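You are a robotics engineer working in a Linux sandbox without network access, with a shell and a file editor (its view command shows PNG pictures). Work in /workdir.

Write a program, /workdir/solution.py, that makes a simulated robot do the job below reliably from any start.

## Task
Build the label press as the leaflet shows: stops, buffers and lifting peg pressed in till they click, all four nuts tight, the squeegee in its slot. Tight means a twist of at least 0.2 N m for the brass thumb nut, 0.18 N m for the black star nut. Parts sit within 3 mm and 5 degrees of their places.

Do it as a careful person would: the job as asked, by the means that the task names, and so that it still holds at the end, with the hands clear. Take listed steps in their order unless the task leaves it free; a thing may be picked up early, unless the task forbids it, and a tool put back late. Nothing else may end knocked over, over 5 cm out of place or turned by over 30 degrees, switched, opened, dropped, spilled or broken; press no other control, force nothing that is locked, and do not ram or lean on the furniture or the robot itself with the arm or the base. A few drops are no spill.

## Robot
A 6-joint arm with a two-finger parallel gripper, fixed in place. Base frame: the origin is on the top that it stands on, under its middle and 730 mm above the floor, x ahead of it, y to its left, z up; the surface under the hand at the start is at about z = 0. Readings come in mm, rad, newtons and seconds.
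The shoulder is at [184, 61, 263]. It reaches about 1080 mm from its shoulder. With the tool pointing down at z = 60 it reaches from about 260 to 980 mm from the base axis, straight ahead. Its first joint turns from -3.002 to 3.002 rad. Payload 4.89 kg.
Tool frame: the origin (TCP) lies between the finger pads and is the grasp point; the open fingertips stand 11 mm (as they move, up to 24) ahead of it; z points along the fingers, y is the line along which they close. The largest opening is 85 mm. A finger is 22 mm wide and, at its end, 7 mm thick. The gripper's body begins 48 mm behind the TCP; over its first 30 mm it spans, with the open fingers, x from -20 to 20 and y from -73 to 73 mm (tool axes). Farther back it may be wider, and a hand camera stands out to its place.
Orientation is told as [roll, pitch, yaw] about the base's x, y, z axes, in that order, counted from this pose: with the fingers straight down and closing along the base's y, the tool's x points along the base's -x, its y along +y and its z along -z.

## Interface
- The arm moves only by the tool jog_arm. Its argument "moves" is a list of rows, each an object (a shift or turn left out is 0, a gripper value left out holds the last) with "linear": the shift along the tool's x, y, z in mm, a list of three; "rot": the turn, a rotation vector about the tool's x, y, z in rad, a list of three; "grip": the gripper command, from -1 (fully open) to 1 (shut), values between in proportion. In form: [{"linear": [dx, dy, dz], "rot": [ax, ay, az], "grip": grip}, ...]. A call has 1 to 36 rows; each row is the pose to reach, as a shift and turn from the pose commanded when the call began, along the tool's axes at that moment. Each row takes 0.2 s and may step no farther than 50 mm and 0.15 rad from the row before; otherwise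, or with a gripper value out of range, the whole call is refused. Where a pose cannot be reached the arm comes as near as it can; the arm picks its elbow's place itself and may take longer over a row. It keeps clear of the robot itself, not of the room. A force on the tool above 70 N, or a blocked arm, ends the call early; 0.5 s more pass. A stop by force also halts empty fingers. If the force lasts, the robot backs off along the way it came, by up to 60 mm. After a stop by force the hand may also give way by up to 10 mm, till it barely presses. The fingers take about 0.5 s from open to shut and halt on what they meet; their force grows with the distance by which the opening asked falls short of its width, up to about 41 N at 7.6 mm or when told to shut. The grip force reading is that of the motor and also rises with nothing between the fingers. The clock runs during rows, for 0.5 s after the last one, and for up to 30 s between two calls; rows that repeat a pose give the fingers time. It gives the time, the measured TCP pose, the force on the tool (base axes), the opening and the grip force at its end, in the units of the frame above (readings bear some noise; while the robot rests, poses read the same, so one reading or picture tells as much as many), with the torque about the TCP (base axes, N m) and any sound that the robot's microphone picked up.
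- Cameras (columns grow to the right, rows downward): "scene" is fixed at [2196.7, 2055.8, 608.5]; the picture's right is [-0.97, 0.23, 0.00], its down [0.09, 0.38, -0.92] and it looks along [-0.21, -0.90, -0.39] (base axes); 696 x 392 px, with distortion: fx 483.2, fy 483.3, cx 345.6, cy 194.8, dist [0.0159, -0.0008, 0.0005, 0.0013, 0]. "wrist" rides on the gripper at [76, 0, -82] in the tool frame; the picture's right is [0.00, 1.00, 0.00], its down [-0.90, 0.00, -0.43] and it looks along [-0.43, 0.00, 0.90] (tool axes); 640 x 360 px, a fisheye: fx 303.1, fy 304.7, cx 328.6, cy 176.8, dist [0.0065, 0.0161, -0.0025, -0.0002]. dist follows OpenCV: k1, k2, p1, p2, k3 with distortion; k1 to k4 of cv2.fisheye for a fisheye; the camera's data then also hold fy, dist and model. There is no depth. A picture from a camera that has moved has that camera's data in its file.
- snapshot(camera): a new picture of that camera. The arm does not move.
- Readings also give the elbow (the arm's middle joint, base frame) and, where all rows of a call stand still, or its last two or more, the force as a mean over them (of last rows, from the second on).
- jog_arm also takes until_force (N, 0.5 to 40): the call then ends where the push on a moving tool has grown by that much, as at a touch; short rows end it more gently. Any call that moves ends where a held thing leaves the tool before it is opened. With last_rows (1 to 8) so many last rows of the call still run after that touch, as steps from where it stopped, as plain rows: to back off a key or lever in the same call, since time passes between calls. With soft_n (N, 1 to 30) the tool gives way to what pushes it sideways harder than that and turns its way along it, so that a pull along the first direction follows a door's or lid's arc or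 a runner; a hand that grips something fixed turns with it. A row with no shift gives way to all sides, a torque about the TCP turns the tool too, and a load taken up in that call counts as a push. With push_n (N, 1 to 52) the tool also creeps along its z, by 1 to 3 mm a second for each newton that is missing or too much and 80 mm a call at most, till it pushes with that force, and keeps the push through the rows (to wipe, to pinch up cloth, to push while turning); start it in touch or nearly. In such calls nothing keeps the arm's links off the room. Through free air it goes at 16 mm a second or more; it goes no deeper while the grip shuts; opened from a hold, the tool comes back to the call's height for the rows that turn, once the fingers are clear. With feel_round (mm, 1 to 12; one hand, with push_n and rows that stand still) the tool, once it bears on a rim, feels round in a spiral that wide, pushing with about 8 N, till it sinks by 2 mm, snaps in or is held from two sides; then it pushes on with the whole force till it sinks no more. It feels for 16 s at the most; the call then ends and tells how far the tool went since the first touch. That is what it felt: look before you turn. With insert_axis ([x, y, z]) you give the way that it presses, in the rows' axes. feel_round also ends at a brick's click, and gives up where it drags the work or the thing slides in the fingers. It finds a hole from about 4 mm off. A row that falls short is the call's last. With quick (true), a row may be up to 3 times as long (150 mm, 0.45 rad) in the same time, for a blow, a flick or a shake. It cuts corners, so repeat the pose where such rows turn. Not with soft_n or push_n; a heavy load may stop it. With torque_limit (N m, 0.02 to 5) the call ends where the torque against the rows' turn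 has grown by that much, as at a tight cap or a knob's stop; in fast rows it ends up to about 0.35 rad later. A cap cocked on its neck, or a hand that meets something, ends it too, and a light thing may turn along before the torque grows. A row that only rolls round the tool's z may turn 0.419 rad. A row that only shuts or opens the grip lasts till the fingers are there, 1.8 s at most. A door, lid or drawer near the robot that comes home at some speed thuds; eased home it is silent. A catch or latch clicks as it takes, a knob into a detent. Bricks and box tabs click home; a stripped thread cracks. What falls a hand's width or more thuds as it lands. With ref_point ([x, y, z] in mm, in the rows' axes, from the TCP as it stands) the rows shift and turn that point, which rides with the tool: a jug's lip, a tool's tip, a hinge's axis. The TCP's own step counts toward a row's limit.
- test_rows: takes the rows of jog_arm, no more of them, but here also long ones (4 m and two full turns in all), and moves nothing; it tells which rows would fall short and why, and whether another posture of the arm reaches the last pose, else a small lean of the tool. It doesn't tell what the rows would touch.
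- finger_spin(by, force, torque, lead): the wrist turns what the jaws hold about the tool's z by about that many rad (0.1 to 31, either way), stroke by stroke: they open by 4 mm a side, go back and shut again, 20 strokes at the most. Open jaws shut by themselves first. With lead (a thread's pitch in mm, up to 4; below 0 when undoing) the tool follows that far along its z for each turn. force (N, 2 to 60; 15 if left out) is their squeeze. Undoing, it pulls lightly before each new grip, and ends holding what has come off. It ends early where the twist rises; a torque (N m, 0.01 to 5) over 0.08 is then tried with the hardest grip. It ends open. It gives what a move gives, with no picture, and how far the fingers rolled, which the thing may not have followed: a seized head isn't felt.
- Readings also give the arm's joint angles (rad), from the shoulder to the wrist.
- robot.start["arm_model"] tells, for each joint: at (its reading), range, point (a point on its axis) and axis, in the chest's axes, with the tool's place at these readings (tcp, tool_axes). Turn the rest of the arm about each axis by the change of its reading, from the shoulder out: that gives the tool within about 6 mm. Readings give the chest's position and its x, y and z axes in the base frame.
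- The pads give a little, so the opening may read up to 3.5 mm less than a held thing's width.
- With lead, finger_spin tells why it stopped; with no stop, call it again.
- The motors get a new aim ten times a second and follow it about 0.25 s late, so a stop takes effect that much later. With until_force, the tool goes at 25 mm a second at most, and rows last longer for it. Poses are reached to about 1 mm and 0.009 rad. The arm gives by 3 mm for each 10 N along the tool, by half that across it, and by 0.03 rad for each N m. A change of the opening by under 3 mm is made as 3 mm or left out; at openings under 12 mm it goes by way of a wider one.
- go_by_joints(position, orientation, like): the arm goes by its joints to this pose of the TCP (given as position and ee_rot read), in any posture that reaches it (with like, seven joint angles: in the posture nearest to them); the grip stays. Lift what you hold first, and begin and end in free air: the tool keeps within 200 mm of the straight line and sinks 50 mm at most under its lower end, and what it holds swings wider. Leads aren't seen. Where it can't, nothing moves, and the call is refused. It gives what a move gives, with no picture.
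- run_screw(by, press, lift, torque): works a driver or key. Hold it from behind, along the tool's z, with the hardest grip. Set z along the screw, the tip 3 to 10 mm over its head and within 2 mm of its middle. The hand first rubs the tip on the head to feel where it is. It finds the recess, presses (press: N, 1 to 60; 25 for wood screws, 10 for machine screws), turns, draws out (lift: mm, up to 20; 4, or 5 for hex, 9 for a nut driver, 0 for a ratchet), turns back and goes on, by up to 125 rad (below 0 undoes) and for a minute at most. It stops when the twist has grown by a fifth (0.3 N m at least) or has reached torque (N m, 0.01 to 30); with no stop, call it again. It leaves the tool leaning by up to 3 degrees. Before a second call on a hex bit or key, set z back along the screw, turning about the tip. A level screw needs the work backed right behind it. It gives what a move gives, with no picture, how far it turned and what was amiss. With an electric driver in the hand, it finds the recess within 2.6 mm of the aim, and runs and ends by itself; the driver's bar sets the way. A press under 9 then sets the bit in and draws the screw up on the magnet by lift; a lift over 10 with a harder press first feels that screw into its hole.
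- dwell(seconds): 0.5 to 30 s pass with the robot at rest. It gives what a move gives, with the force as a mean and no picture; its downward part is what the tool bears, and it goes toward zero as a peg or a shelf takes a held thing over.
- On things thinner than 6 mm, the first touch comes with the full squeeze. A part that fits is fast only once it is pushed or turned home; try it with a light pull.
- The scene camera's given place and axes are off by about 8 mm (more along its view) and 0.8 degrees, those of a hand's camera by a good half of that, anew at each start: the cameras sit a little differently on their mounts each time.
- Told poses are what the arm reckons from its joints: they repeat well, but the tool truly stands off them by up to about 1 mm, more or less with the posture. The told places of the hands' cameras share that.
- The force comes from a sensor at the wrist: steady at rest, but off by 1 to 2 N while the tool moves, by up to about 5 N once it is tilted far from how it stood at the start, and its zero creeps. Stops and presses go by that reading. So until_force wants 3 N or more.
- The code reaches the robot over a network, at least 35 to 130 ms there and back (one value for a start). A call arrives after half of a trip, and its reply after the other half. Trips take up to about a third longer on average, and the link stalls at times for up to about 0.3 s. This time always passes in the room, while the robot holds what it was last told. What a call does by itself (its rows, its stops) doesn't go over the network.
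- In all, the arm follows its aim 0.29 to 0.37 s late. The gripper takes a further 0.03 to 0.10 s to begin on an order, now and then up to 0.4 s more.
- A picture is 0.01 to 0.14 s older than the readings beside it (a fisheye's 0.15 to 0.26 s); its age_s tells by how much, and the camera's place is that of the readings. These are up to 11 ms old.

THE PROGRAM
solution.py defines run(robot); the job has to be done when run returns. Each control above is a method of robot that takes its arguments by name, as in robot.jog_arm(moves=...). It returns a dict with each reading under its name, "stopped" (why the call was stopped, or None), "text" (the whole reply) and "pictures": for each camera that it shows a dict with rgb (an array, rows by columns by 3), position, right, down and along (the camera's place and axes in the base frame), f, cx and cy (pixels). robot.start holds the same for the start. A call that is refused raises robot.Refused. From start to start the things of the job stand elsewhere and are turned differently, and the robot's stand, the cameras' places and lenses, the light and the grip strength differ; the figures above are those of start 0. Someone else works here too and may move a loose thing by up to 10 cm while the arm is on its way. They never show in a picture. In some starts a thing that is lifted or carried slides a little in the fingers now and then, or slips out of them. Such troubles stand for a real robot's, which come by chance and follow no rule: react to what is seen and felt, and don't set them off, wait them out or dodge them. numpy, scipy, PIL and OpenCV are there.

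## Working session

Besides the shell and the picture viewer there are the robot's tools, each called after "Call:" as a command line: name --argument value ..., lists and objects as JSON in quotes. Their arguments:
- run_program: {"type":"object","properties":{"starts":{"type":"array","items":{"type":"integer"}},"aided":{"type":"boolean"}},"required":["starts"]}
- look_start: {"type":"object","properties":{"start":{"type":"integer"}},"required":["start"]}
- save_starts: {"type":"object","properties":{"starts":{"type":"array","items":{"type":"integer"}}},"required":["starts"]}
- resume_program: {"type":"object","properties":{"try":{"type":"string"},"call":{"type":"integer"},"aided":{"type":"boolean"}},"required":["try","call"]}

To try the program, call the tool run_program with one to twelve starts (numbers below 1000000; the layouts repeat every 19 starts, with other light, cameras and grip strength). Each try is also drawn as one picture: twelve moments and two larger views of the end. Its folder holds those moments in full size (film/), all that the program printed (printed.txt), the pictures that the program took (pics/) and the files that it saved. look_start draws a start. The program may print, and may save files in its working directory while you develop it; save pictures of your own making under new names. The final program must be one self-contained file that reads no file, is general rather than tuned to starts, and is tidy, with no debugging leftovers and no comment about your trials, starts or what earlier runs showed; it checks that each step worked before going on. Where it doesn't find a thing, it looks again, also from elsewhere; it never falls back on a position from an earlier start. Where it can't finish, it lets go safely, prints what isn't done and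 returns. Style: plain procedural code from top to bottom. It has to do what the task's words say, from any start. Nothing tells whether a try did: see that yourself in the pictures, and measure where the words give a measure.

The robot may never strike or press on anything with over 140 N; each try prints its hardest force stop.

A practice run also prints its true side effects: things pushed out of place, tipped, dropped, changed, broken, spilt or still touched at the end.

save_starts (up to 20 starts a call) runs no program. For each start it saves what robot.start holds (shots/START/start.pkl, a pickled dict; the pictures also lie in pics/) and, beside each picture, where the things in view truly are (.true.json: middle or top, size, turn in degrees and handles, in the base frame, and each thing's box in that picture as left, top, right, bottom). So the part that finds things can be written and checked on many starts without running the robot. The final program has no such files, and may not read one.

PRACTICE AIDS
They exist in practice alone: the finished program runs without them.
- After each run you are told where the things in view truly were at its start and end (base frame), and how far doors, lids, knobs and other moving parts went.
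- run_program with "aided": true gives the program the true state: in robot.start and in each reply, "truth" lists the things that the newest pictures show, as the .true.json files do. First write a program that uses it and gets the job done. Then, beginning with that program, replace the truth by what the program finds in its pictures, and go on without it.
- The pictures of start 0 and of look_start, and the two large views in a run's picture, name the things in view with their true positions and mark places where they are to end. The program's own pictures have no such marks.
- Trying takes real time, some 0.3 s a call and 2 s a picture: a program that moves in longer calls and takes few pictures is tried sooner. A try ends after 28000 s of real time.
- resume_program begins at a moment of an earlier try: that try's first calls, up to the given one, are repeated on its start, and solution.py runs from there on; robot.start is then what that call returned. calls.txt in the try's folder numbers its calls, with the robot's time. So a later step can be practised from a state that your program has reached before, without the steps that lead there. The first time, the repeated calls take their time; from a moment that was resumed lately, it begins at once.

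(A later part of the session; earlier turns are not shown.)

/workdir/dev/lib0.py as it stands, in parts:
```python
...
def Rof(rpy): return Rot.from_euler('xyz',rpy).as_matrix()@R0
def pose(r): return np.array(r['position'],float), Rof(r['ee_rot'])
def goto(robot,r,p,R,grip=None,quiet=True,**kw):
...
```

```bash
cd /workdir; cut -c1-260 runs/006_start0/printed.txt | grep -v -E "^(chest|elbow|time:|moment|finger_gap|grip_force|ee_rot|position|contact)" | head -110
```

```text
[ 450. -339.  150.] [449.8, -338.7, 150.2] [0.0, -0.002, 0.002] None
still 2.9 [449.8, -338.8, 150.2] [0.0, -0.002, 0.0] [0.0, 0.8, 0.1] [-0.1, -0.02, 0.02] 85.1 0.1 None
still 3.8 [449.8, -338.8, 150.2] [0.0, -0.002, 0.002] [-0.1, 0.9, 0.2] [-0.12, -0.03, 0.03] 85.1 0.1 None
still 4.8 [449.8, -338.8, 150.2] [0.0, -0.002, 0.002] [-0.2, 1.1, 0.0] [-0.14, -0.04, 0.02] 85.1 0.1 None
corr 5.7 [449.8, -338.8, 150.2] [0.0, -0.002, 0.0] [-0.1, 0.7, 0.0] [-0.09, -0.03, 0.03] 85.1 0.0 None
corr 6.7 [449.8, -338.7, 149.1] [0.002, 0.007, 0.0] [0.4, 0.6, -0.8] [-0.09, 0.04, 0.02] 85.1 0.1 None
corr 7.6 [450.8, -339.0, 150.1] [0.0, -0.002, 0.002] [-0.1, -0.3, 0.2] [0.05, -0.06, 0.02] 85.1 0.1 None
corr 8.6 [449.4, -339.8, 150.0] [0.0, -0.002, 0.002] [0.4, 0.4, 0.4] [-0.04, 0.05, 0.01] 85.1 0.0 None
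corr 9.5 [449.8, -338.8, 150.2] [-0.002, -0.002, -0.009] [0.1, 0.5, 0.0] [-0.07, 0.01, 0.01] 85.1 0.1 None
corr 10.5 [450.5, -338.9, 150.1] [0.0, -0.002, 0.002] [0.2, 0.8, -0.2] [-0.1, 0.03, 0.03] 85.1 0.1 None
x0.2 11.4 [450.5, -339.0, 150.2] [0.0, -0.002, 0.0] [0.2, 0.8, -0.1] [-0.12, 0.02, 0.03] 85.1 0.0 None
x0.2 12.4 [450.5, -338.9, 150.2] [0.0, -0.002, 0.0] [0.4, 1.0, -0.2] [-0.14, 0.05, 0.03] 85.1 0.0 None
x0.2 13.3 [449.4, -338.8, 150.1] [0.0, -0.002, 0.0] [0.2, 0.8, 0.0] [-0.12, 0.03, 0.02] 85.1 0.1 None
x0.2 14.3 [449.7, -338.8, 150.1] [0.0, -0.002, 0.0] [0.4, 1.0, -0.1] [-0.15, 0.05, 0.02] 85.1 0.1 None
x0.2 15.2 [449.7, -338.8, 150.1] [0.0, -0.002, 0.0] [0.3, 0.8, -0.1] [-0.12, 0.04, 0.02] 85.1 0.0 None
x0.2 16.1 [449.7, -338.8, 150.1] [0.0, -0.002, 0.0] [0.2, 0.7, -0.1] [-0.1, 0.03, 0.02] 85.1 0.0 None
x0.2 17.1 [448.8, -338.5, 150.1] [-0.002, -0.002, 0.0] [0.0, 0.7, -0.4] [-0.11, 0.0, 0.01] 85.1 0.1 None
x0.2 18.1 [448.8, -338.5, 150.1] [0.0, -0.002, 0.0] [0.1, 0.6, -0.5] [-0.08, 0.02, 0.01] 85.1 0.0 None
x0.2 19.0 [448.8, -338.5, 150.1] [0.0, -0.002, 0.0] [0.1, 0.7, -0.6] [-0.1, 0.02, 0.01] 85.1 0.0 None
x0.2 19.9 [448.8, -338.5, 150.1] [0.0, -0.002, 0.0] [-0.1, 0.9, -0.4] [-0.12, -0.01, 0.01] 85.1 0.0 None
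z3 20.9 [449.1, -338.6, 147.0] [-0.002, -0.002, 0.0] [-0.1, 1.1, 0.4] [-0.16, -0.02, 0.01] 85.1 0.0 None
z3 21.8 [448.8, -338.7, 144.1] [0.0, -0.002, 0.0] [-0.4, 0.4, -0.1] [-0.05, -0.05, 0.02] 85.1 0.1 None
z3 22.8 [448.9, -338.4, 141.2] [0.0, -0.002, 0.0] [-0.1, 1.3, 0.9] [-0.2, -0.01, 0.02] 85.1 0.1 None
z3 23.7 [448.8, -338.7, 138.1] [0.0, -0.002, 0.0] [0.6, 0.8, 0.4] [-0.11, 0.08, 0.02] 85.1 0.0 None
z3 24.7 [448.9, -338.6, 135.2] [-0.002, -0.002, 0.0] [0.5, 0.7, 1.0] [-0.09, 0.05, 0.01] 85.1 0.0 None
z3 25.6 [448.8, -338.4, 131.9] [0.0, -0.002, 0.0] [-0.3, 1.3, 0.6] [-0.18, -0.07, 0.03] 85.1 0.0 None
z3 26.6 [448.5, -339.4, 129.4] [0.0, -0.002, 0.0] [0.2, 0.9, 0.4] [-0.13, 0.03, 0.03] 85.1 0.1 None
z3 27.5 [448.3, -339.0, 126.4] [0.0, -0.002, 0.0] [-0.1, 1.1, 0.9] [-0.15, -0.03, 0.02] 85.1 0.0 None
z3 28.5 [448.6, -339.2, 122.9] [0.0, -0.002, 0.0] [0.3, 1.4, 0.2] [-0.19, 0.04, 0.02] 85.1 0.0 None
z3 29.4 [448.2, -338.9, 119.9] [0.0, -0.002, 0.0] [-0.4, 0.9, 0.5] [-0.13, -0.08, 0.02] 85.1 0.0 None
z30 30.4 [448.3, -338.9, 149.7] [-0.002, -0.002, 0.0] [-0.4, 0.8, 0.3] [-0.09, -0.06, -0.01] 85.1 0.2 None
z30 31.3 [448.0, -338.4, 120.3] [0.0, 0.0, 0.0] [0.7, 1.2, 0.3] [-0.16, 0.08, 0.02] 85.1 0.0 None
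z30 32.2 [448.1, -338.7, 150.6] [-0.002, -0.002, 0.0] [-0.3, 1.3, -0.5] [-0.18, -0.04, 0.0] 85.1 0.1 None
z30 33.2 [448.4, -338.7, 120.1] [0.0, -0.002, 0.0] [0.4, 1.1, 0.4] [-0.15, 0.04, 0.03] 85.1 0.0 None
16.10261845588684
[ 470 -339   60] [469.5, -339.0, 59.8] [0.0, 0.007, 0.0] None
g-1 35.7 [469.5, -339.0, 59.9] [0.0, 0.007, 0.0] [-0.1, 0.9, 0.6] [-0.15, -0.01, 0.02] 85.1 0.1 None
 36.8 [469.5, -339.0, 59.9] [0.0, 0.007, 0.0] [0.3, 1.0, 0.5] [-0.15, 0.04, 0.02] 85.1 0.1 None
g-0.5 38.0 [469.4, -339.0, 59.9] [0.0, 0.007, 0.0] [0.1, 0.9, 0.5] [-0.15, 0.01, 0.02] 64.0 0.0 None
 39.1 [469.5, -339.0, 59.9] [0.0, 0.007, 0.0] [0.0, 0.9, 0.7] [-0.14, 0.01, 0.02] 64.0 0.0 None
g-0.2 40.2 [469.5, -339.0, 59.9] [0.0, 0.007, 0.0] [0.2, 1.0, 0.6] [-0.15, 0.04, 0.01] 51.2 0.1 None
 41.3 [469.4, -339.0, 59.9] [0.0, 0.007, 0.0] [0.2, 0.9, 0.7] [-0.14, 0.03, 0.02] 51.2 0.1 None
g0 42.3 [469.4, -339.0, 59.8] [0.0, 0.007, 0.0] [-0.1, 0.9, 0.4] [-0.15, -0.01, 0.01] 41.9 0.1 None
 43.4 [469.4, -339.0, 59.8] [0.0, 0.007, 0.0] [0.0, 1.1, 0.8] [-0.17, 0.01, 0.02] 41.9 0.0 None
g0.2 44.6 [469.4, -339.0, 59.8] [0.0, 0.007, 0.0] [-0.1, 1.1, 0.5] [-0.17, 0.0, 0.02] 33.9 0.0 None
 45.7 [469.4, -339.0, 59.8] [0.0, 0.007, 0.0] [0.1, 0.6, 0.8] [-0.1, 0.02, 0.02] 33.9 0.0 None
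g0.4 46.9 [469.4, -339.0, 59.8] [0.0, 0.007, 0.0] [0.0, 1.0, 0.6] [-0.16, 0.01, 0.01] 25.3 0.1 None
 48.0 [469.4, -339.0, 59.8] [0.0, 0.007, 0.0] [0.1, 1.0, 0.8] [-0.16, 0.01, 0.02] 25.3 0.0 None
g0.6 49.2 [469.4, -339.0, 59.7] [0.0, 0.007, 0.0] [0.1, 1.0, 0.7] [-0.17, 0.02, 0.02] 17.3 0.1 None
 50.3 [469.4, -339.0, 59.7] [0.0, 0.007, 0.0] [-0.1, 0.8, 0.6] [-0.13, -0.01, 0.02] 17.3 0.0 None
g0.8 51.5 [469.4, -339.0, 59.7] [0.0, 0.007, 0.0] [-0.2, 1.1, 0.4] [-0.17, -0.01, 0.02] 8.3 0.1 None
 52.6 [469.4, -339.0, 59.7] [0.0, 0.007, 0.0] [-0.2, 0.9, 0.7] [-0.13, -0.02, 0.02] 8.3 0.0 None
g0.9 53.9 [469.4, -338.9, 59.7] [0.0, 0.007, 0.0] [0.2, 0.8, 0.6] [-0.13, 0.03, 0.02] 4.5 0.1 None
 55.0 [469.4, -338.9, 59.7] [0.0, 0.007, 0.0] [0.3, 0.8, 0.4] [-0.13, 0.05, 0.02] 4.5 0.0 None
g1 56.2 [469.4, -338.9, 59.6] [0.0, 0.007, 0.0] [-0.1, 1.0, 0.4] [-0.16, 0.0, 0.02] 0.0 32.9 None
 57.2 [469.4, -338.9, 59.6] [0.0, 0.007, 0.0] [0.3, 0.7, 0.4] [-0.12, 0.04, 0.02] 0.0 33.1 None
32.115854263305664
[ 350 -339   45] [350.6, -339.5, 45.4] [-0.002, -0.004, 0.002] None
touch g1 60.9 [350.8, -339.6, 38.3] [-0.002, -0.002, 0.002] [-0.6, 0.9, 1.4] [-0.11, -0.08, 0.02] 0.0 32.5 stopped in row 6: the force on the tool changed by as much as was asked; the commanded pose now lies on the row's line, as far along as the tool got
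 62.0 [350.8, -339.6, 38.3] [-0.002, -0.004, 0.002] [-0.2, 0.7, 1.1] [-0.08, -0.03, 0.02] 0.0 33.3 None
 63.0 [350.6, -339.5, 48.3] [-0.002, -0.004, 0.002] [0.0, 0.1, 0.6] [-0.01, -0.01, -0.01] 0.0 33.4 None
[ 350 -339   45] [349.2, -339.2, 45.2] [-0.002, -0.004, 0.002] None
touch g0.6 66.0 [349.9, -339.6, 38.7] [-0.002, -0.002, 0.002] [-0.3, 0.7, 0.5] [-0.11, -0.07, 0.02] 16.8 0.1 stopped in row 6: the force on the tool changed by as much as was asked; the commanded pose now lies on the row's line, as far along as the tool got
 67.1 [349.9, -339.5, 38.7] [-0.002, -0.004, 0.002] [-0.3, 0.5, 0.2] [-0.08, -0.04, 0.03] 16.8 0.1 None
 68.0 [349.9, -338.6, 48.7] [0.005, 0.002, 0.002] [-0.1, 0.8, -0.5] [-0.11, -0.02, 0.01] 16.8 0.1 None
[ 350 -339   45] [349.6, -339.1, 44.9] [-0.003, -0.003, 0.002] None
touch g0.3 71.4 [349.8, -339.6, 38.1] [-0.002, -0.003, 0.002] [0.3, 1.0, 0.9] [-0.12, 0.02, 0.01] 30.1 0.1 stopped in row 6: the force on the tool changed by as much as was asked; the commanded pose now lies on the row's line, as far along as the tool got
 72.4 [349.8, -339.6, 38.1] [-0.003, -0.003, 0.002] [0.1, 1.0, 0.6] [-0.15, 0.0, 0.01] 30.1 0.0 None
 73.4 [349.8, -339.3, 48.0] [-0.003, -0.003, 0.002] [0.4, 0.8, -0.4] [-0.11, 0.07, 0.0] 30.1 0.0 None
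[ 350 -339   45] [349.7, -339.4, 45.0] [-0.002, 0.005, 0.002] None
touch g0 76.7 [349.8, -339.9, 36.4] [-0.002, 0.005, 0.002] [-0.2, 0.8, 0.6] [-0.13, -0.02, 0.03] 42.9 0.0 stopped in row 7: the force on the tool changed by as much as was asked; the commanded pose now lies on the row's line, as far along as the tool got
 77.7 [349.8, -339.8, 36.4] [-0.002, 0.005, 0.002] [0.0, 1.0, 0.2] [-0.17, -0.02, 0.03] 42.9 0.0 None
 78.7 [349.9, -338.9, 46.4] [-0.002, 0.005, 0.002] [0.1, 1.0, -1.2] [-0.15, 0.04, -0.01] 42.9 0.1 None
[ 350 -339   45] [350.0, -339.0, 45.8] [0.004, -0.004, -0.005] None
touch g-0.5 82.4 [349.9, -339.0, 32.5] [0.002, -0.002, -0.005] [-0.1, 1.1, 0.5] [-0.13, -0.01, 0.02] 64.0 0.1 stopped in row 9: the force on the tool changed by as much as was asked; the commanded pose now lies on the row's line, as far along as the tool got
 83.5 [349.9, -339.2, 32.5] [0.002, -0.004, -0.005] [-0.1, 1.0, -0.1] [-0.15, 0.01, 0.01] 64.0 0.1 None
 84.4 [349.9, -338.9, 42.7] [0.004, -0.004, -0.005] [0.1, 1.1, -0.3] [-0.15, 0.0, 0.01] 64.0 0.1 None
[ 350 -339   45] [350.0, -339.0, 45.0] [0.003, -0.003, 0.003] None
touch g-1 88.9 [349.8, -339.7, 25.6] [0.0, -0.002, 0.004] [-0.4, 1.6, 1.1] [-0.18, -0.01, -0.01] 85.1 0.3 stopped in row 13: the force on the tool changed by as much as was asked; the commanded pose now lies on the row's line, as far along as the tool got
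 90.0 [349.8, -339.8, 25.6] [0.002, -0.004, 0.004] [-0.3, 1.3, 0.7] [-0.15, -0.03, 0.01] 84.8 0.6 None
 90.9 [350.0, -339.5, 35.5] [0.002, -0.004, 0.004] [-0.4, 1.5, -0.2] [-0.21, -0.05, 0.02] 84.8 0.0 None
54.470864057540894
[ 350 -339  150] [350.9, -338.7, 149.8] [-0.004, 0.004, -0.005] None
[ 240 -150  150] [239.3, -150.4, 150.3] [0.005, -0.784, 1.567] None
[ 240 -150   80] [241.2, -151.5, 81.3] [-0.007, -0.782, 1.578] None
tilt 45 100.1 [241.8, -155.5, 89.0] [-0.01, -0.767, 1.58] [0.6, 0.4, 0.2] [0.05, 0.07, 0.09] 0.0 32.8 stopped in row 4: the arm was blocked (forearm on something outside); the commanded pose is now the measured one
joint angles: [-1.431, 0.211, 0.0, 2.442, 1.892, 1.47, -3.047]
joints allow a turn about the tool's z of: [6.109, 0.0]
the forearm leant on something, up to 76 N
hardest press of base, trunk or arm so far: 76 N
stops so far: 1
stopped in row 4: the arm was blocked (forearm on something outside); the commanded pose is now the measured one
 101.2 [241.8, -155.3, 89.1] [-0.011, -0.77, 1.579] [0.3, 0.3, -0.2] [0.09, 0.02, 0.07] 0.0 32.5 None
[ 240 -150   80] [240.3, -151.9, 81.4] [-0.002, -0.773, 1.573] None
[ 240 -150  150] [240.5, -148.9, 148.6] [0.007, -0.965, 1.565] None
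[ 240 -150   80] [242.5, -154.6, 112.5] [0.005, -0.96, 1.566] stopped in row 4: the arm was blocked (forearm on something outside); the commanded pose is now the measured one
tilt 55 109.5 [243.9, -162.1, 107.8] [-0.002, -0.937, 1.571] [-0.2, -0.1, 0.4] [0.06, -0.03, 0.03] 0.0 32.6 stopped in row 10: the arm was blocked (forearm on something outside); the commanded pose is now the measured one
joint angles: [-1.436, 0.29, 0.0, 2.325, 1.682, 1.461, -3.061]
joints allow a turn about the tool's z of: [6.109, 0.0]
the forearm leant on something, up to 77 N
hardest press of base, trunk or arm so far: 77 N
stops so far: 3
stopped in row 10: the arm was blocked (forearm on something outside); the commanded pose is now the measured one
 110.5 [244.0, -162.2, 107.9] [-0.002, -0.937, 1.571] [-0.4, -0.3, 0.2] [0.09, -0.06, 0.01] 0.0 33.0 None
[ 240 -150   80] [245.3, -162.5, 109.1] [-0.003, -0.927, 1.573] stopped in row 3: the arm was blocked (forearm on something outside); the commanded pose is now the measured one
[ 240 -150  150] [239.6, -149.7, 149.8] [0.0, -0.611, 1.569] None
[ 240 -150   80] [240.2, -150.1, 80.6] [0.0, -0.611, 1.569] None
tilt 35 121.2 [239.8, -150.4, 26.1] [0.0, -0.611, 1.569] [0.7, 0.9, 1.3] [-0.09, 0.07, 0.09] 0.0 32.6 stopped in row 24: the force on the tool changed by as much as was asked; the commanded pose now lies on the row's line, as far along as the tool got
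joint angles: [-1.419, 0.344, 0.0, 2.573, 2.309, 1.482, -3.016]
joints allow a turn about the tool's z of: [1.222, 0.0]
```

View /workdir/runs/006_start0/film.png

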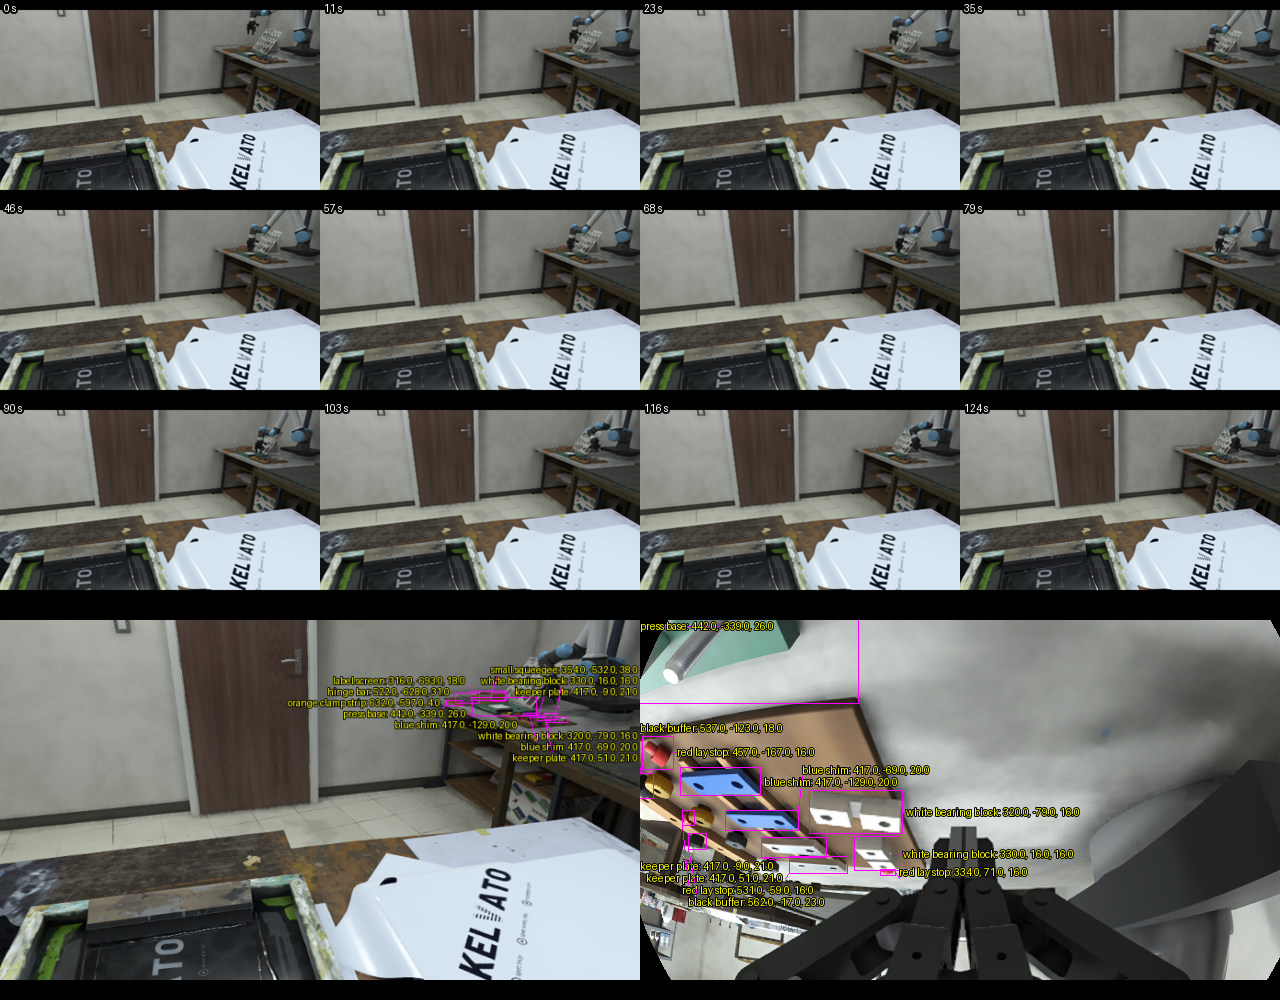

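```bash
cd /workdir; cat > solution.py <<'EOF'
import sys,time; sys.path.insert(0,'/workdir/dev')
from lib0 import *
np.set_printoptions(precision=2,suppress=True,linewidth=200)
def brief(r,tag=''):
    print(tag,r['time'],r['position'],r['ee_rot'],r['contact_force'],r['moment'],r['finger_gap'],r['grip_force'],r['stopped'])
def run(robot):
    r=robot.start
    C,CR=pose(r)
    def mv(p,R,n=None,hold=0,tag='',**kw):
        nonlocal C,CR,r
        d=CR.T@(np.array(p,float)-C); rv=Rot.from_matrix(CR.T@R).as_rotvec()
        n=n or int(max(1,np.ceil(np.linalg.norm(d)/45),np.ceil(np.linalg.norm(rv)/0.14)))
        rows=[{'linear':list(d*(i+1)/n),'rot':list(rv*(i+1)/n)} for i in range(n)]
        rows+=[dict(rows[-1])]*hold
        p0=pose(r)[0]
        r=robot.jog_arm(moves=rows,**kw); C=np.array(p,float); CR=R
        q,Q=pose(r)
        print(tag,'C',C,'m',q,'err',q-C,'errT',R.T@(q-C),'dT',R.T@(q-p0),'rot',1000*Rot.from_matrix(R.T@Q).as_rotvec(), r['joint angles'])
    R=Rof([0,0,0.6]); P=np.array([450,-339,150.])
    mv(P,R)
    for i in range(14): mv(C+R@[0.2,0,0],R,tag='x.2')
    for i in range(8): mv(C+R@[0,1.3,0],R,tag='y1.3')
    for i in range(8): mv(C+R@[0,5.3,0],R,tag='y5.3')
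    for i in range(10): mv(C,CR@Rot.from_rotvec([0,0,0.002]).as_matrix(),tag='rz')
    for i in range(6): mv(C,CR@Rot.from_rotvec([0,0,0.0223]).as_matrix(),tag='rz22')
    rng=np.random.default_rng(0)
    for i in range(6):
        mv(P+rng.normal(size=3)*10,Rof([0,0,0.6+rng.normal()*0.05]),tag='away')
        mv(P,R,tag='back',hold=3*(i%2))
    R=Rof([0,0,0])
    for th in [45,55,30]:
        Rt=Rot.from_euler('y',-np.radians(th)).as_matrix()@R
        r=goto(robot,r,[660,-339,120],Rt,grip=1)
        r=goto(robot,r,[660,-339,75],Rt)
        d=Rt.T@np.array([0,0,-1])
        r=robot.jog_arm(moves=[{'linear':list(d*k*2.5)} for k in range(1,36)],until_force=4); brief(r,f'tilt {th}'); print(r['text'])
        r=robot.dwell(seconds=0.5); brief(r)
        robot.snapshot(camera='wrist')
        r=goto(robot,r,[660,-339,120],Rt)
EOF
```

```text
(no output)
```

Call:
run_program --starts '[0]'

```text
start 0: the program ran to its end; ended at 94 s after 77 calls; force stops 0; side effects: none; picture: runs/007_start0/film.png
truly, at the start (base frame, mm): press base middle [442.0, -339.0, 26.0], turned 90.0 degrees; blue shim middle [417.0, -129.0, 20.0], turned 90.0 degrees; white bearing block middle [320.0, -79.0, 16.0], turned 77.0 degrees; keeper plate middle [417.0, -9.0, 21.0], turned 90.0 degrees; blue shim middle [417.0, -69.0, 20.0], turned 90.0 degrees; white bearing block middle [330.0, 16.0, 16.0], turned -180.0 degrees; keeper plate middle [417.0, 51.0, 21.0], turned 90.0 degrees; hinge bar middle [522.0, -628.0, 31.0], turned 93.0 degrees; label screen middle [316.0, -693.0, 18.0], turned 129.0 degrees; orange clamp strip middle [632.0, -597.0, 4.0], turned 95.0 degrees; small squeegee middle [354.0, -532.0, 38.0], turned 93.0 degrees; red lay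 stop middle [334.0, 71.0, 16.0], turned 12.0 degrees; red lay stop middle [457.0, -167.0, 16.0], turned 20.0 degrees; red lay stop middle [531.0, -59.0, 16.0], turned -65.0 degrees; black buffer middle [562.0, -17.0, 23.0], turned 90.0 degrees; black buffer middle [537.0, -123.0, 18.0], turned 165.0 degrees
truly, at the end (base frame, mm): press base middle [442.0, -339.0, 26.0], turned 90.0 degrees; blue shim middle [417.0, -129.0, 20.0], turned 90.0 degrees; white bearing block middle [320.0, -79.0, 16.0], turned 77.0 degrees; keeper plate middle [417.0, -9.0, 21.0], turned 90.0 degrees; blue shim middle [417.0, -69.0, 20.0], turned 90.0 degrees; white bearing block middle [330.0, 16.0, 16.0], turned -180.0 degrees; keeper plate middle [417.0, 51.0, 21.0], turned 90.0 degrees; hinge bar middle [522.0, -628.0, 31.0], turned 93.0 degrees; label screen middle [316.0, -693.0, 18.0], turned 129.0 degrees; orange clamp strip middle [632.0, -597.0, 4.0], turned 95.0 degrees; small squeegee middle [354.0, -532.0, 38.0], turned 93.0 degrees; black star nut middle [500.0, -9.0, 17.0], turned 90.0 degrees; black star nut middle [517.0, 88.0, 17.0], turned 133.0 degrees; fittings board middle [442.0, -39.0, 11.0], turned 90.0 degrees; screen board middle [440.0, -632.0, 12.0], turned 93.0 degrees
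truly, parts that move: white proof box left side turns from 90 (shut) to 0 (open) degrees: 0 at the start, 0 to 0 on the way, 0 at the end
as was asked; the commanded pose now lies on the row's line, as far along as the tool got
 69.4 [660.0, -339.8, 17.2] [0.002, -0.785, 0.0] [0.6, 2.0, 0.9] [-0.18, 0.13, -0.09] 0.0 33.2 None
[ 660 -339  120] [660.6, -338.4, 119.6] [-0.009, -0.785, 0.007] None
[ 660 -339  120] [660.0, -339.3, 120.2] [0.002, -0.958, -0.002] None
[ 660 -339   75] [659.9, -339.0, 74.9] [0.002, -0.958, -0.002] None
tilt 55 78.5 [659.9, -339.1, 37.4] [0.002, -0.956, -0.002] [-0.2, 0.8, 0.9] [-0.06, 0.09, 0.05] 0.0 33.3 stopped in row 17: the force on the tool changed by as much as was asked; the commanded pose now lies on the row's line, as far along as the tool got
time: 78.5
position: [659.9, -339.1, 37.4]
ee_rot: [0.002, -0.956, -0.002]
contact_force: [-0.2, 0.8, 0.9]
moment: [-0.06, 0.09, 0.05]
finger_gap: 0.0
grip_force: 33.3
joint angles: [-0.958, 0.984, 0.0, 1.96, 3.629, 0.84, -0.686]
elbow: [269.0, -286.1, 498.0]
joints allow a turn about the tool's z of: [3.665, -2.269]
chest position: [0.0, 0.0, 263.0]
chest axes: [[1.0, 0.0, 0.0], [0.0, 1.0, 0.0], [0.0, 0.0, 1.0]]
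stopped in row 17: the force on the tool changed by as much as was asked; the commanded pose now lies on the row's line, as far along as the tool got
 79.6 [659.9, -339.1, 37.4] [0.002, -0.958, -0.002] [-0.3, 1.1, 0.9] [-0.08, 0.08, 0.02] 0.0 33.0 None
[ 660 -339  120] [659.7, -338.9, 120.0] [0.0, -0.962, -0.002] None
[ 660 -339  120] [660.2, -339.1, 120.5] [0.002, -0.524, 0.0] None
[ 660 -339   75] [659.3, -339.0, 75.0] [0.002, -0.524, 0.0] None
tilt 30 91.0 [660.2, -338.8, 9.8] [0.002, -0.524, 0.0] [1.3, 1.6, 0.6] [-0.19, 0.16, -0.04] 0.0 32.8 stopped in row 29: the force on the tool changed by as much as was asked; the commanded pose now lies on the row's line, as far along as the tool got
time: 91.0
position: [660.2, -338.8, 9.8]
ee_rot: [0.002, -0.524, 0.0]
contact_force: [1.3, 1.6, 0.6]
moment: [-0.19, 0.16, -0.04]
finger_gap: 0.0
grip_force: 32.8
joint angles: [-0.846, 0.853, 0.0, 1.873, 3.091, 1.185, -0.775]
elbow: [277.0, -234.9, 543.1]
joints allow a turn about the tool's z of: [3.84, -2.269]
chest position: [0.0, 0.0, 263.0]
chest axes: [[1.0, 0.0, 0.0], [0.0, 1.0, 0.0], [0.0, 0.0, 1.0]]
stopped in row 29: the force on the tool changed by as much as was asked; the commanded pose now lies on the row's line, as far along as the tool got
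 92.1 [660.1, -338.9, 10.1] [0.002, -0.524, 0.0] [0.6, 1.6, 0.5] [-0.19, 0.09, -0.04] 0.0 33.1 None
[ 660 -339  120] [659.3, -339.1, 120.2] [0.002, -0.524, 0.0] None
```

```bash
cd /workdir; cut -c1-260 runs/007_start0/printed.txt | grep -v -E "^(chest|elbow|time:|moment|finger_gap|grip_force|ee_rot|position|contact|joint)" | sed 's/\[-1\..*//; s/\[-0\.9.., .*//' | head -110
```

```text
 C [ 450. -339.  150.] m [ 449.6 -338.5  150. ] err [-0.4  0.5  0. ] errT [0.05 0.64 0.  ] dT [-77.78  74.37  92.  ] rot [ 0.01  4.   -4.  ] 
x.2 C [ 449.83 -339.11  150.  ] m [ 449.7 -338.8  150.2] err [-0.13  0.31  0.2 ] errT [-0.07  0.33 -0.2 ] dT [ 0.09 -0.3  -0.2 ] rot [ 0.  3. -2.] 
x.2 C [ 449.67 -339.23  150.  ] m [ 449.7 -338.8  150.2] err [0.03 0.43 0.2 ] errT [-0.27  0.33 -0.2 ] dT [0. 0. 0.] rot [ 0.  3. -2.] 
x.2 C [ 449.5  -339.34  150.  ] m [ 449.7 -338.8  150.2] err [0.2  0.54 0.2 ] errT [-0.47  0.33 -0.2 ] dT [0. 0. 0.] rot [ 0.  3. -2.] 
x.2 C [ 449.34 -339.45  150.  ] m [ 449.7 -338.8  150.2] err [0.36 0.65 0.2 ] errT [-0.67  0.33 -0.2 ] dT [0. 0. 0.] rot [ 0.  3. -2.] 
x.2 C [ 449.17 -339.56  150.  ] m [ 449.7 -338.8  150.2] err [0.53 0.76 0.2 ] errT [-0.87  0.33 -0.2 ] dT [0. 0. 0.] rot [ 0.  3. -2.] 
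x.2 C [ 449.01 -339.68  150.  ] m [ 448.8 -339.6  150. ] err [-0.21  0.08  0.  ] errT [0.13 0.18 0.  ] dT [ 1.19 -0.15  0.2 ] rot [ 0.  3. -2.] 
x.2 C [ 448.84 -339.79  150.  ] m [ 448.8 -339.6  149.9] err [-0.04  0.19 -0.1 ] errT [-0.07  0.18  0.1 ] dT [0.  0.  0.1] rot [ 0.  3. -2.] 
x.2 C [ 448.68 -339.9   150.  ] m [ 448.8 -339.6  149.9] err [ 0.12  0.3  -0.1 ] errT [-0.27  0.18  0.1 ] dT [0. 0. 0.] rot [ 0.  3. -2.] 
x.2 C [ 448.51 -340.02  150.  ] m [ 448.8 -339.6  149.9] err [ 0.29  0.42 -0.1 ] errT [-0.47  0.18  0.1 ] dT [0. 0. 0.] rot [ 0.  3. -2.] 
x.2 C [ 448.35 -340.13  150.  ] m [ 448.5 -340.3  149.9] err [ 0.15 -0.17 -0.1 ] errT [-0.03 -0.23  0.1 ] dT [ 0.64 -0.41  0.  ] rot [ 0.  3. -2.] 
x.2 C [ 448.18 -340.24  150.  ] m [ 448.6 -340.2  149.9] err [ 0.42  0.04 -0.1 ] errT [-0.37 -0.2   0.1 ] dT [-0.14  0.03  0.  ] rot [ 0.  3. -2.] 
x.2 C [ 448.02 -340.36  150.  ] m [ 447.7 -340.3  150.1] err [-0.32  0.06  0.1 ] errT [ 0.23  0.23 -0.1 ] dT [ 0.8   0.43 -0.2 ] rot [ 0.  3. -2.] 
x.2 C [ 447.85 -340.47  150.  ] m [ 447.7 -340.2  150. ] err [-0.15  0.27  0.  ] errT [-0.02  0.31  0.  ] dT [-0.06  0.08  0.1 ] rot [ 0.  3. -2.] 
x.2 C [ 447.69 -340.58  150.  ] m [ 447.7 -340.2  150. ] err [0.01 0.38 0.  ] errT [-0.22  0.31  0.  ] dT [0. 0. 0.] rot [ 0.  3. -2.] 
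y1.3 C [ 446.96 -339.51  150.  ] m [ 446.8 -340.   150. ] err [-0.16 -0.49  0.  ] errT [ 0.41 -0.32  0.  ] dT [0.63 0.67 0.  ] rot [ 0.  3. -2.] 
y1.3 C [ 446.22 -338.44  150.  ] m [ 445.9 -338.2  150. ] err [-0.32  0.24  0.  ] errT [0.13 0.38 0.  ] dT [-0.27  1.99  0.  ] rot [ 0.  3. -2.] 
y1.3 C [ 445.49 -337.36  150.  ] m [ 445.3 -336.7  149.9] err [-0.19  0.66 -0.1 ] errT [-0.22  0.65  0.1 ] dT [-0.35  1.58  0.1 ] rot [ 0.  3. -2.] 
y1.3 C [ 444.75 -336.29  150.  ] m [ 444.4 -336.7  149.9] err [-0.35 -0.41 -0.1 ] errT [ 0.52 -0.14  0.1 ] dT [0.74 0.51 0.  ] rot [ 0.  3. -2.] 
y1.3 C [ 444.02 -335.22  150.  ] m [ 443.6 -335.3  149.9] err [-0.42 -0.08 -0.1 ] errT [0.39 0.17 0.1 ] dT [-0.13  1.61  0.  ] rot [ 0.  3. -2.] 
y1.3 C [ 443.28 -334.14  150.  ] m [ 442.8 -334.   149.8] err [-0.48  0.14 -0.2 ] errT [0.32 0.39 0.2 ] dT [-0.07  1.52  0.1 ] rot [ 0.  3. -2.] 
y1.3 C [ 442.55 -333.07  150.  ] m [ 442.9 -333.   149.7] err [ 0.35  0.07 -0.3 ] errT [-0.33 -0.14  0.3 ] dT [-0.65  0.77  0.1 ] rot [ 0.  3. -2.] 
y1.3 C [ 441.82 -332.    150.  ] m [ 442.3 -331.8  149.7] err [ 0.48  0.2  -0.3 ] errT [-0.51 -0.11  0.3 ] dT [-0.18  1.33  0.  ] rot [ 0.  3. -2.] 
y5.3 C [ 438.82 -327.62  150.  ] m [ 439.  -327.7  150.1] err [ 0.18 -0.08  0.1 ] errT [-0.1  -0.16 -0.1 ] dT [ 0.41  5.25 -0.4 ] rot [ 0.  3. -2.] 
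y5.3 C [ 435.83 -323.25  150.  ] m [ 435.4 -323.3  149.7] err [-0.43 -0.05 -0.3 ] errT [0.39 0.2  0.3 ] dT [0.49 5.66 0.4 ] rot [ 0.  3. -2.] 
y5.3 C [ 432.84 -318.87  150.  ] m [ 433.  -318.9  149.9] err [ 0.16 -0.03 -0.1 ] errT [-0.12 -0.11  0.1 ] dT [-0.5   4.99 -0.2 ] rot [ 0.  3. -2.] 
y5.3 C [ 429.85 -314.5   150.  ] m [ 429.7 -314.5  149.7] err [-0.15  0.   -0.3 ] errT [0.12 0.08 0.3 ] dT [0.24 5.49 0.2 ] rot [ 0.  3. -2.] 
y5.3 C [ 426.85 -310.13  150.  ] m [ 426.8 -309.9  149.5] err [-0.05  0.23 -0.5 ] errT [-0.08  0.22  0.5 ] dT [-0.2   5.43  0.2 ] rot [ 0.  3. -2.] 
y5.3 C [ 423.86 -305.75  150.  ] m [ 423.7 -305.7  149.5] err [-0.16  0.05 -0.5 ] errT [0.1  0.13 0.5 ] dT [0.19 5.22 0.  ] rot [ 0.  3. -2.] 
y5.3 C [ 420.87 -301.38  150.  ] m [ 420.5 -301.6  150.5] err [-0.37 -0.22  0.5 ] errT [ 0.43  0.02 -0.5 ] dT [ 0.33  5.19 -1.  ] rot [ 0.  3. -2.] 
y5.3 C [ 417.88 -297.    150.  ] m [ 417.4 -296.8  150.3] err [-0.48  0.2   0.3 ] errT [ 0.28  0.44 -0.3 ] dT [-0.15  5.71  0.2 ] rot [ 0.  3. -2.] 
rz C [ 417.88 -297.    150.  ] m [ 417.8 -296.4  150.2] err [-0.08  0.6   0.2 ] errT [-0.28  0.54 -0.2 ] dT [-0.56  0.11  0.1 ] rot [ 0.01  3.   -4.  ] 
rz C [ 417.88 -297.    150.  ] m [ 417.8 -296.4  150.3] err [-0.08  0.6   0.3 ] errT [-0.28  0.54 -0.3 ] dT [ 0.   0.  -0.1] rot [ 0.01  3.   -6.  ] 
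rz C [ 417.88 -297.    150.  ] m [ 417.8 -296.4  150.2] err [-0.08  0.6   0.2 ] errT [-0.27  0.54 -0.2 ] dT [0.  0.  0.1] rot [ 0.  3. -0.] 
rz C [ 417.88 -297.    150.  ] m [ 417.8 -296.4  150.2] err [-0.08  0.6   0.2 ] errT [-0.27  0.54 -0.2 ] dT [0. 0. 0.] rot [ 0.  3. -2.] 
rz C [ 417.88 -297.    150.  ] m [ 417.8 -296.4  150.2] err [-0.08  0.6   0.2 ] errT [-0.27  0.54 -0.2 ] dT [0. 0. 0.] rot [ 0.01  3.   -4.  ] 
rz C [ 417.88 -297.    150.  ] m [ 417.8 -296.4  150.2] err [-0.08  0.6   0.2 ] errT [-0.27  0.54 -0.2 ] dT [0. 0. 0.] rot [ 0.01  3.   -6.  ] 
rz C [ 417.88 -297.    150.  ] m [ 417.8 -296.5  150.2] err [-0.08  0.5   0.2 ] errT [-0.22  0.46 -0.2 ] dT [ 0.06 -0.08  0.  ] rot [-0.  3.  1.] 
rz C [ 417.88 -297.    150.  ] m [ 417.8 -296.4  150.2] err [-0.08  0.6   0.2 ] errT [-0.27  0.55 -0.2 ] dT [-0.06  0.08  0.  ] rot [ 0.  3. -1.] 
rz C [ 417.88 -297.    150.  ] m [ 417.8 -296.5  150.2] err [-0.08  0.5   0.2 ] errT [-0.21  0.46 -0.2 ] dT [ 0.05 -0.08  0.  ] rot [ 0.  3. -3.] 
rz C [ 417.88 -297.    150.  ] m [ 417.8 -296.5  150.2] err [-0.08  0.5   0.2 ] errT [-0.21  0.46 -0.2 ] dT [0. 0. 0.] rot [ 0.01  3.   -5.  ] 
rz22 C [ 417.88 -297.    150.  ] m [ 417.8 -296.5  150.2] err [-0.08  0.5   0.2 ] errT [-0.2   0.47 -0.2 ] dT [0. 0. 0.] rot [-0.   3.   0.7] 
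rz22 C [ 417.88 -297.    150.  ] m [ 417.8 -296.5  150.1] err [-0.08  0.5   0.1 ] errT [-0.19  0.47 -0.1 ] dT [0.  0.  0.1] rot [ 0.01  3.   -3.6 ] 
rz22 C [ 417.88 -297.    150.  ] m [ 417.8 -296.5  150.1] err [-0.08  0.5   0.1 ] errT [-0.18  0.48 -0.1 ] dT [0. 0. 0.] rot [-0.   4.   0.1] 
rz22 C [ 417.88 -297.    150.  ] m [ 417.8 -296.5  150. ] err [-0.08  0.5   0.  ] errT [-0.17  0.48  0.  ] dT [0.  0.  0.1] rot [ 0.01  3.   -5.2 ] 
rz22 C [ 417.88 -297.    150.  ] m [ 417.8 -296.6  150. ] err [-0.08  0.4   0.  ] errT [-0.11  0.39  0.  ] dT [ 0.05 -0.09  0.  ] rot [ 0.   3.  -1.5] 
rz22 C [ 417.88 -297.    150.  ] m [ 417.8 -296.6  150. ] err [-0.08  0.4   0.  ] errT [-0.11  0.4   0.  ] dT [0. 0. 0.] rot [ 0.01  4.   -2.8 ] 
away C [ 451.26 -340.32  156.4 ] m [ 451.4 -340.3  156.3] err [ 0.14  0.02 -0.1 ] errT [-0.13 -0.06  0.1 ] dT [ -2.77 -55.05  -6.3 ] rot [-2.    2.    0.25] 
back C [ 450. -339.  150.] m [ 450.3 -338.8  150.3] err [0.3 0.2 0.3] errT [-0.36 -0.   -0.3 ] dT [0.06 1.86 6.  ] rot [ 1.99 -2.01 -6.  ] 
away C [ 444.64 -335.38  163.04] m [ 444.5 -335.3  162.6] err [-0.14  0.08 -0.44] errT [0.06 0.15 0.44] dT [  2.52   6.29 -12.3 ] rot [ 1.   -2.   -3.64] 
back C [ 450. -339.  150.] m [ 449.3 -338.9  150.4] err [-0.7  0.1  0.4] errT [ 0.52  0.48 -0.4 ] dT 
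away C [ 442.96 -351.65  143.77] m [ 443.3 -351.7  143.7] err [ 0.34 -0.05 -0.07] errT [-0.25 -0.23  0.07] dT [12.19 -7.15  6.7 ] rot [-2.   -2.    2.06] 
back C [ 450. -339.  150.] m [ 449.7 -338.5  149.9] err [-0.3  0.5 -0.1] errT [-0.03  0.58  0.1 ] dT [-12.74   7.28  -6.2 ] rot [-2.  0. -0.] 
away C [ 426.75 -341.19  137.54] m [ 427.  -341.1  137.8] err [0.25 0.09 0.26] errT [-0.26 -0.06 -0.26] dT [20.58  9.92 12.1 ] rot [-0.   -1.   -2.61] 
back C [ 450. -339.  150.] m [ 450.  -339.1  149.9] err [ 0.  -0.1 -0.1] errT [ 0.06 -0.08  0.1 ] dT [-20.11 -11.34 -12.1 ] rot [-2.  0. -2.] 
away C [ 444.56 -342.16  154.12] m [ 444.6 -342.4  154.1] err [ 0.04 -0.24 -0.02] errT [ 0.11 -0.21  0.02] dT [ 6.29  0.65 -4.2 ] rot [-2.   -2.   -0.88] 
back C [ 450. -339.  150.] m [ 450.3 -338.8  149.8] err [ 0.3  0.2 -0.2] errT [-0.36 -0.    0.2 ] dT [-6.74 -0.25  4.3 ] rot [-2.  0. -4.] 
away C [ 448.71 -325.34  143.35] m [ 447.9 -325.4  143.3] err [-0.81 -0.06 -0.05] errT [0.7  0.42 0.05] dT [-5.8  12.31  6.5 ] rot [-2.    0.   -2.42] 
back C [ 450. -339.  150.] m [ 449.8 -339.3  149.9] err [-0.2 -0.3 -0.1] errT [ 0.33 -0.13  0.1 ] dT [  6.28 -12.54  -6.6 ] rot [-2. -1. -2.] 
[ 660 -339  120] [659.8, -338.2, 119.7] [0.002, -0.787, -0.002] None
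[ 660 -339   75] [660.2, -339.9, 75.5] [0.002, -0.787, 0.0] None
tilt 45 68.3 [660.0, -339.8, 17.0] [0.002, -0.785, 0.0] [0.2, 1.7, 1.0] [-0.17, 0.15, -0.06] 0.0 33.2 stopped in row 26: the force on the tool changed by as much as was asked; the commanded pose now lies on the row's line, as far along as the tool got
stopped in row 26: the force on the tool changed by as much as was asked; the commanded pose now lies on the row's line, as far along as the tool got
 69.4 [660.0, -339.8, 17.2] [0.002, -0.785, 0.0] [0.6, 2.0, 0.9] [-0.18, 0.13, -0.09] 0.0 33.2 None
[ 660 -339  120] [660.6, -338.4, 119.6] [-0.009, -0.785, 0.007] None
[ 660 -339  120] [660.0, -339.3, 120.2] [0.002, -0.958, -0.002] None
[ 660 -339   75] [659.9, -339.0, 74.9] [0.002, -0.958, -0.002] None
tilt 55 78.5 [659.9, -339.1, 37.4] [0.002, -0.956, -0.002] [-0.2, 0.8, 0.9] [-0.06, 0.09, 0.05] 0.0 33.3 stopped in row 17: the force on the tool changed by as much as was asked; the commanded pose now lies on the row's line, as far along as the tool got
stopped in row 17: the force on the tool changed by as much as was asked; the commanded pose now lies on the row's line, as far along as the tool got
 79.6 [659.9, -339.1, 37.4] [0.002, -0.958, -0.002] [-0.3, 1.1, 0.9] [-0.08, 0.08, 0.02] 0.0 33.0 None
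[ 660 -339  120] [659.7, -338.9, 120.0] [0.0, -0.962, -0.002] None
[ 660 -339  120] [660.2, -339.1, 120.5] [0.002, -0.524, 0.0] None
[ 660 -339   75] [659.3, -339.0, 75.0] [0.002, -0.524, 0.0] None
tilt 30 91.0 [660.2, -338.8, 9.8] [0.002, -0.524, 0.0] [1.3, 1.6, 0.6] [-0.19, 0.16, -0.04] 0.0 32.8 stopped in row 29: the force on the tool changed by as much as was asked; the commanded pose now lies on the row's line, as far along as the tool got
stopped in row 29: the force on the tool changed by as much as was asked; the commanded pose now lies on the row's line, as far along as the tool got
 92.1 [660.1, -338.9, 10.1] [0.002, -0.524, 0.0] [0.6, 1.6, 0.5] [-0.19, 0.09, -0.04] 0.0 33.1 None
[ 660 -339  120] [659.3, -339.1, 120.2] [0.002, -0.524, 0.0] None
```

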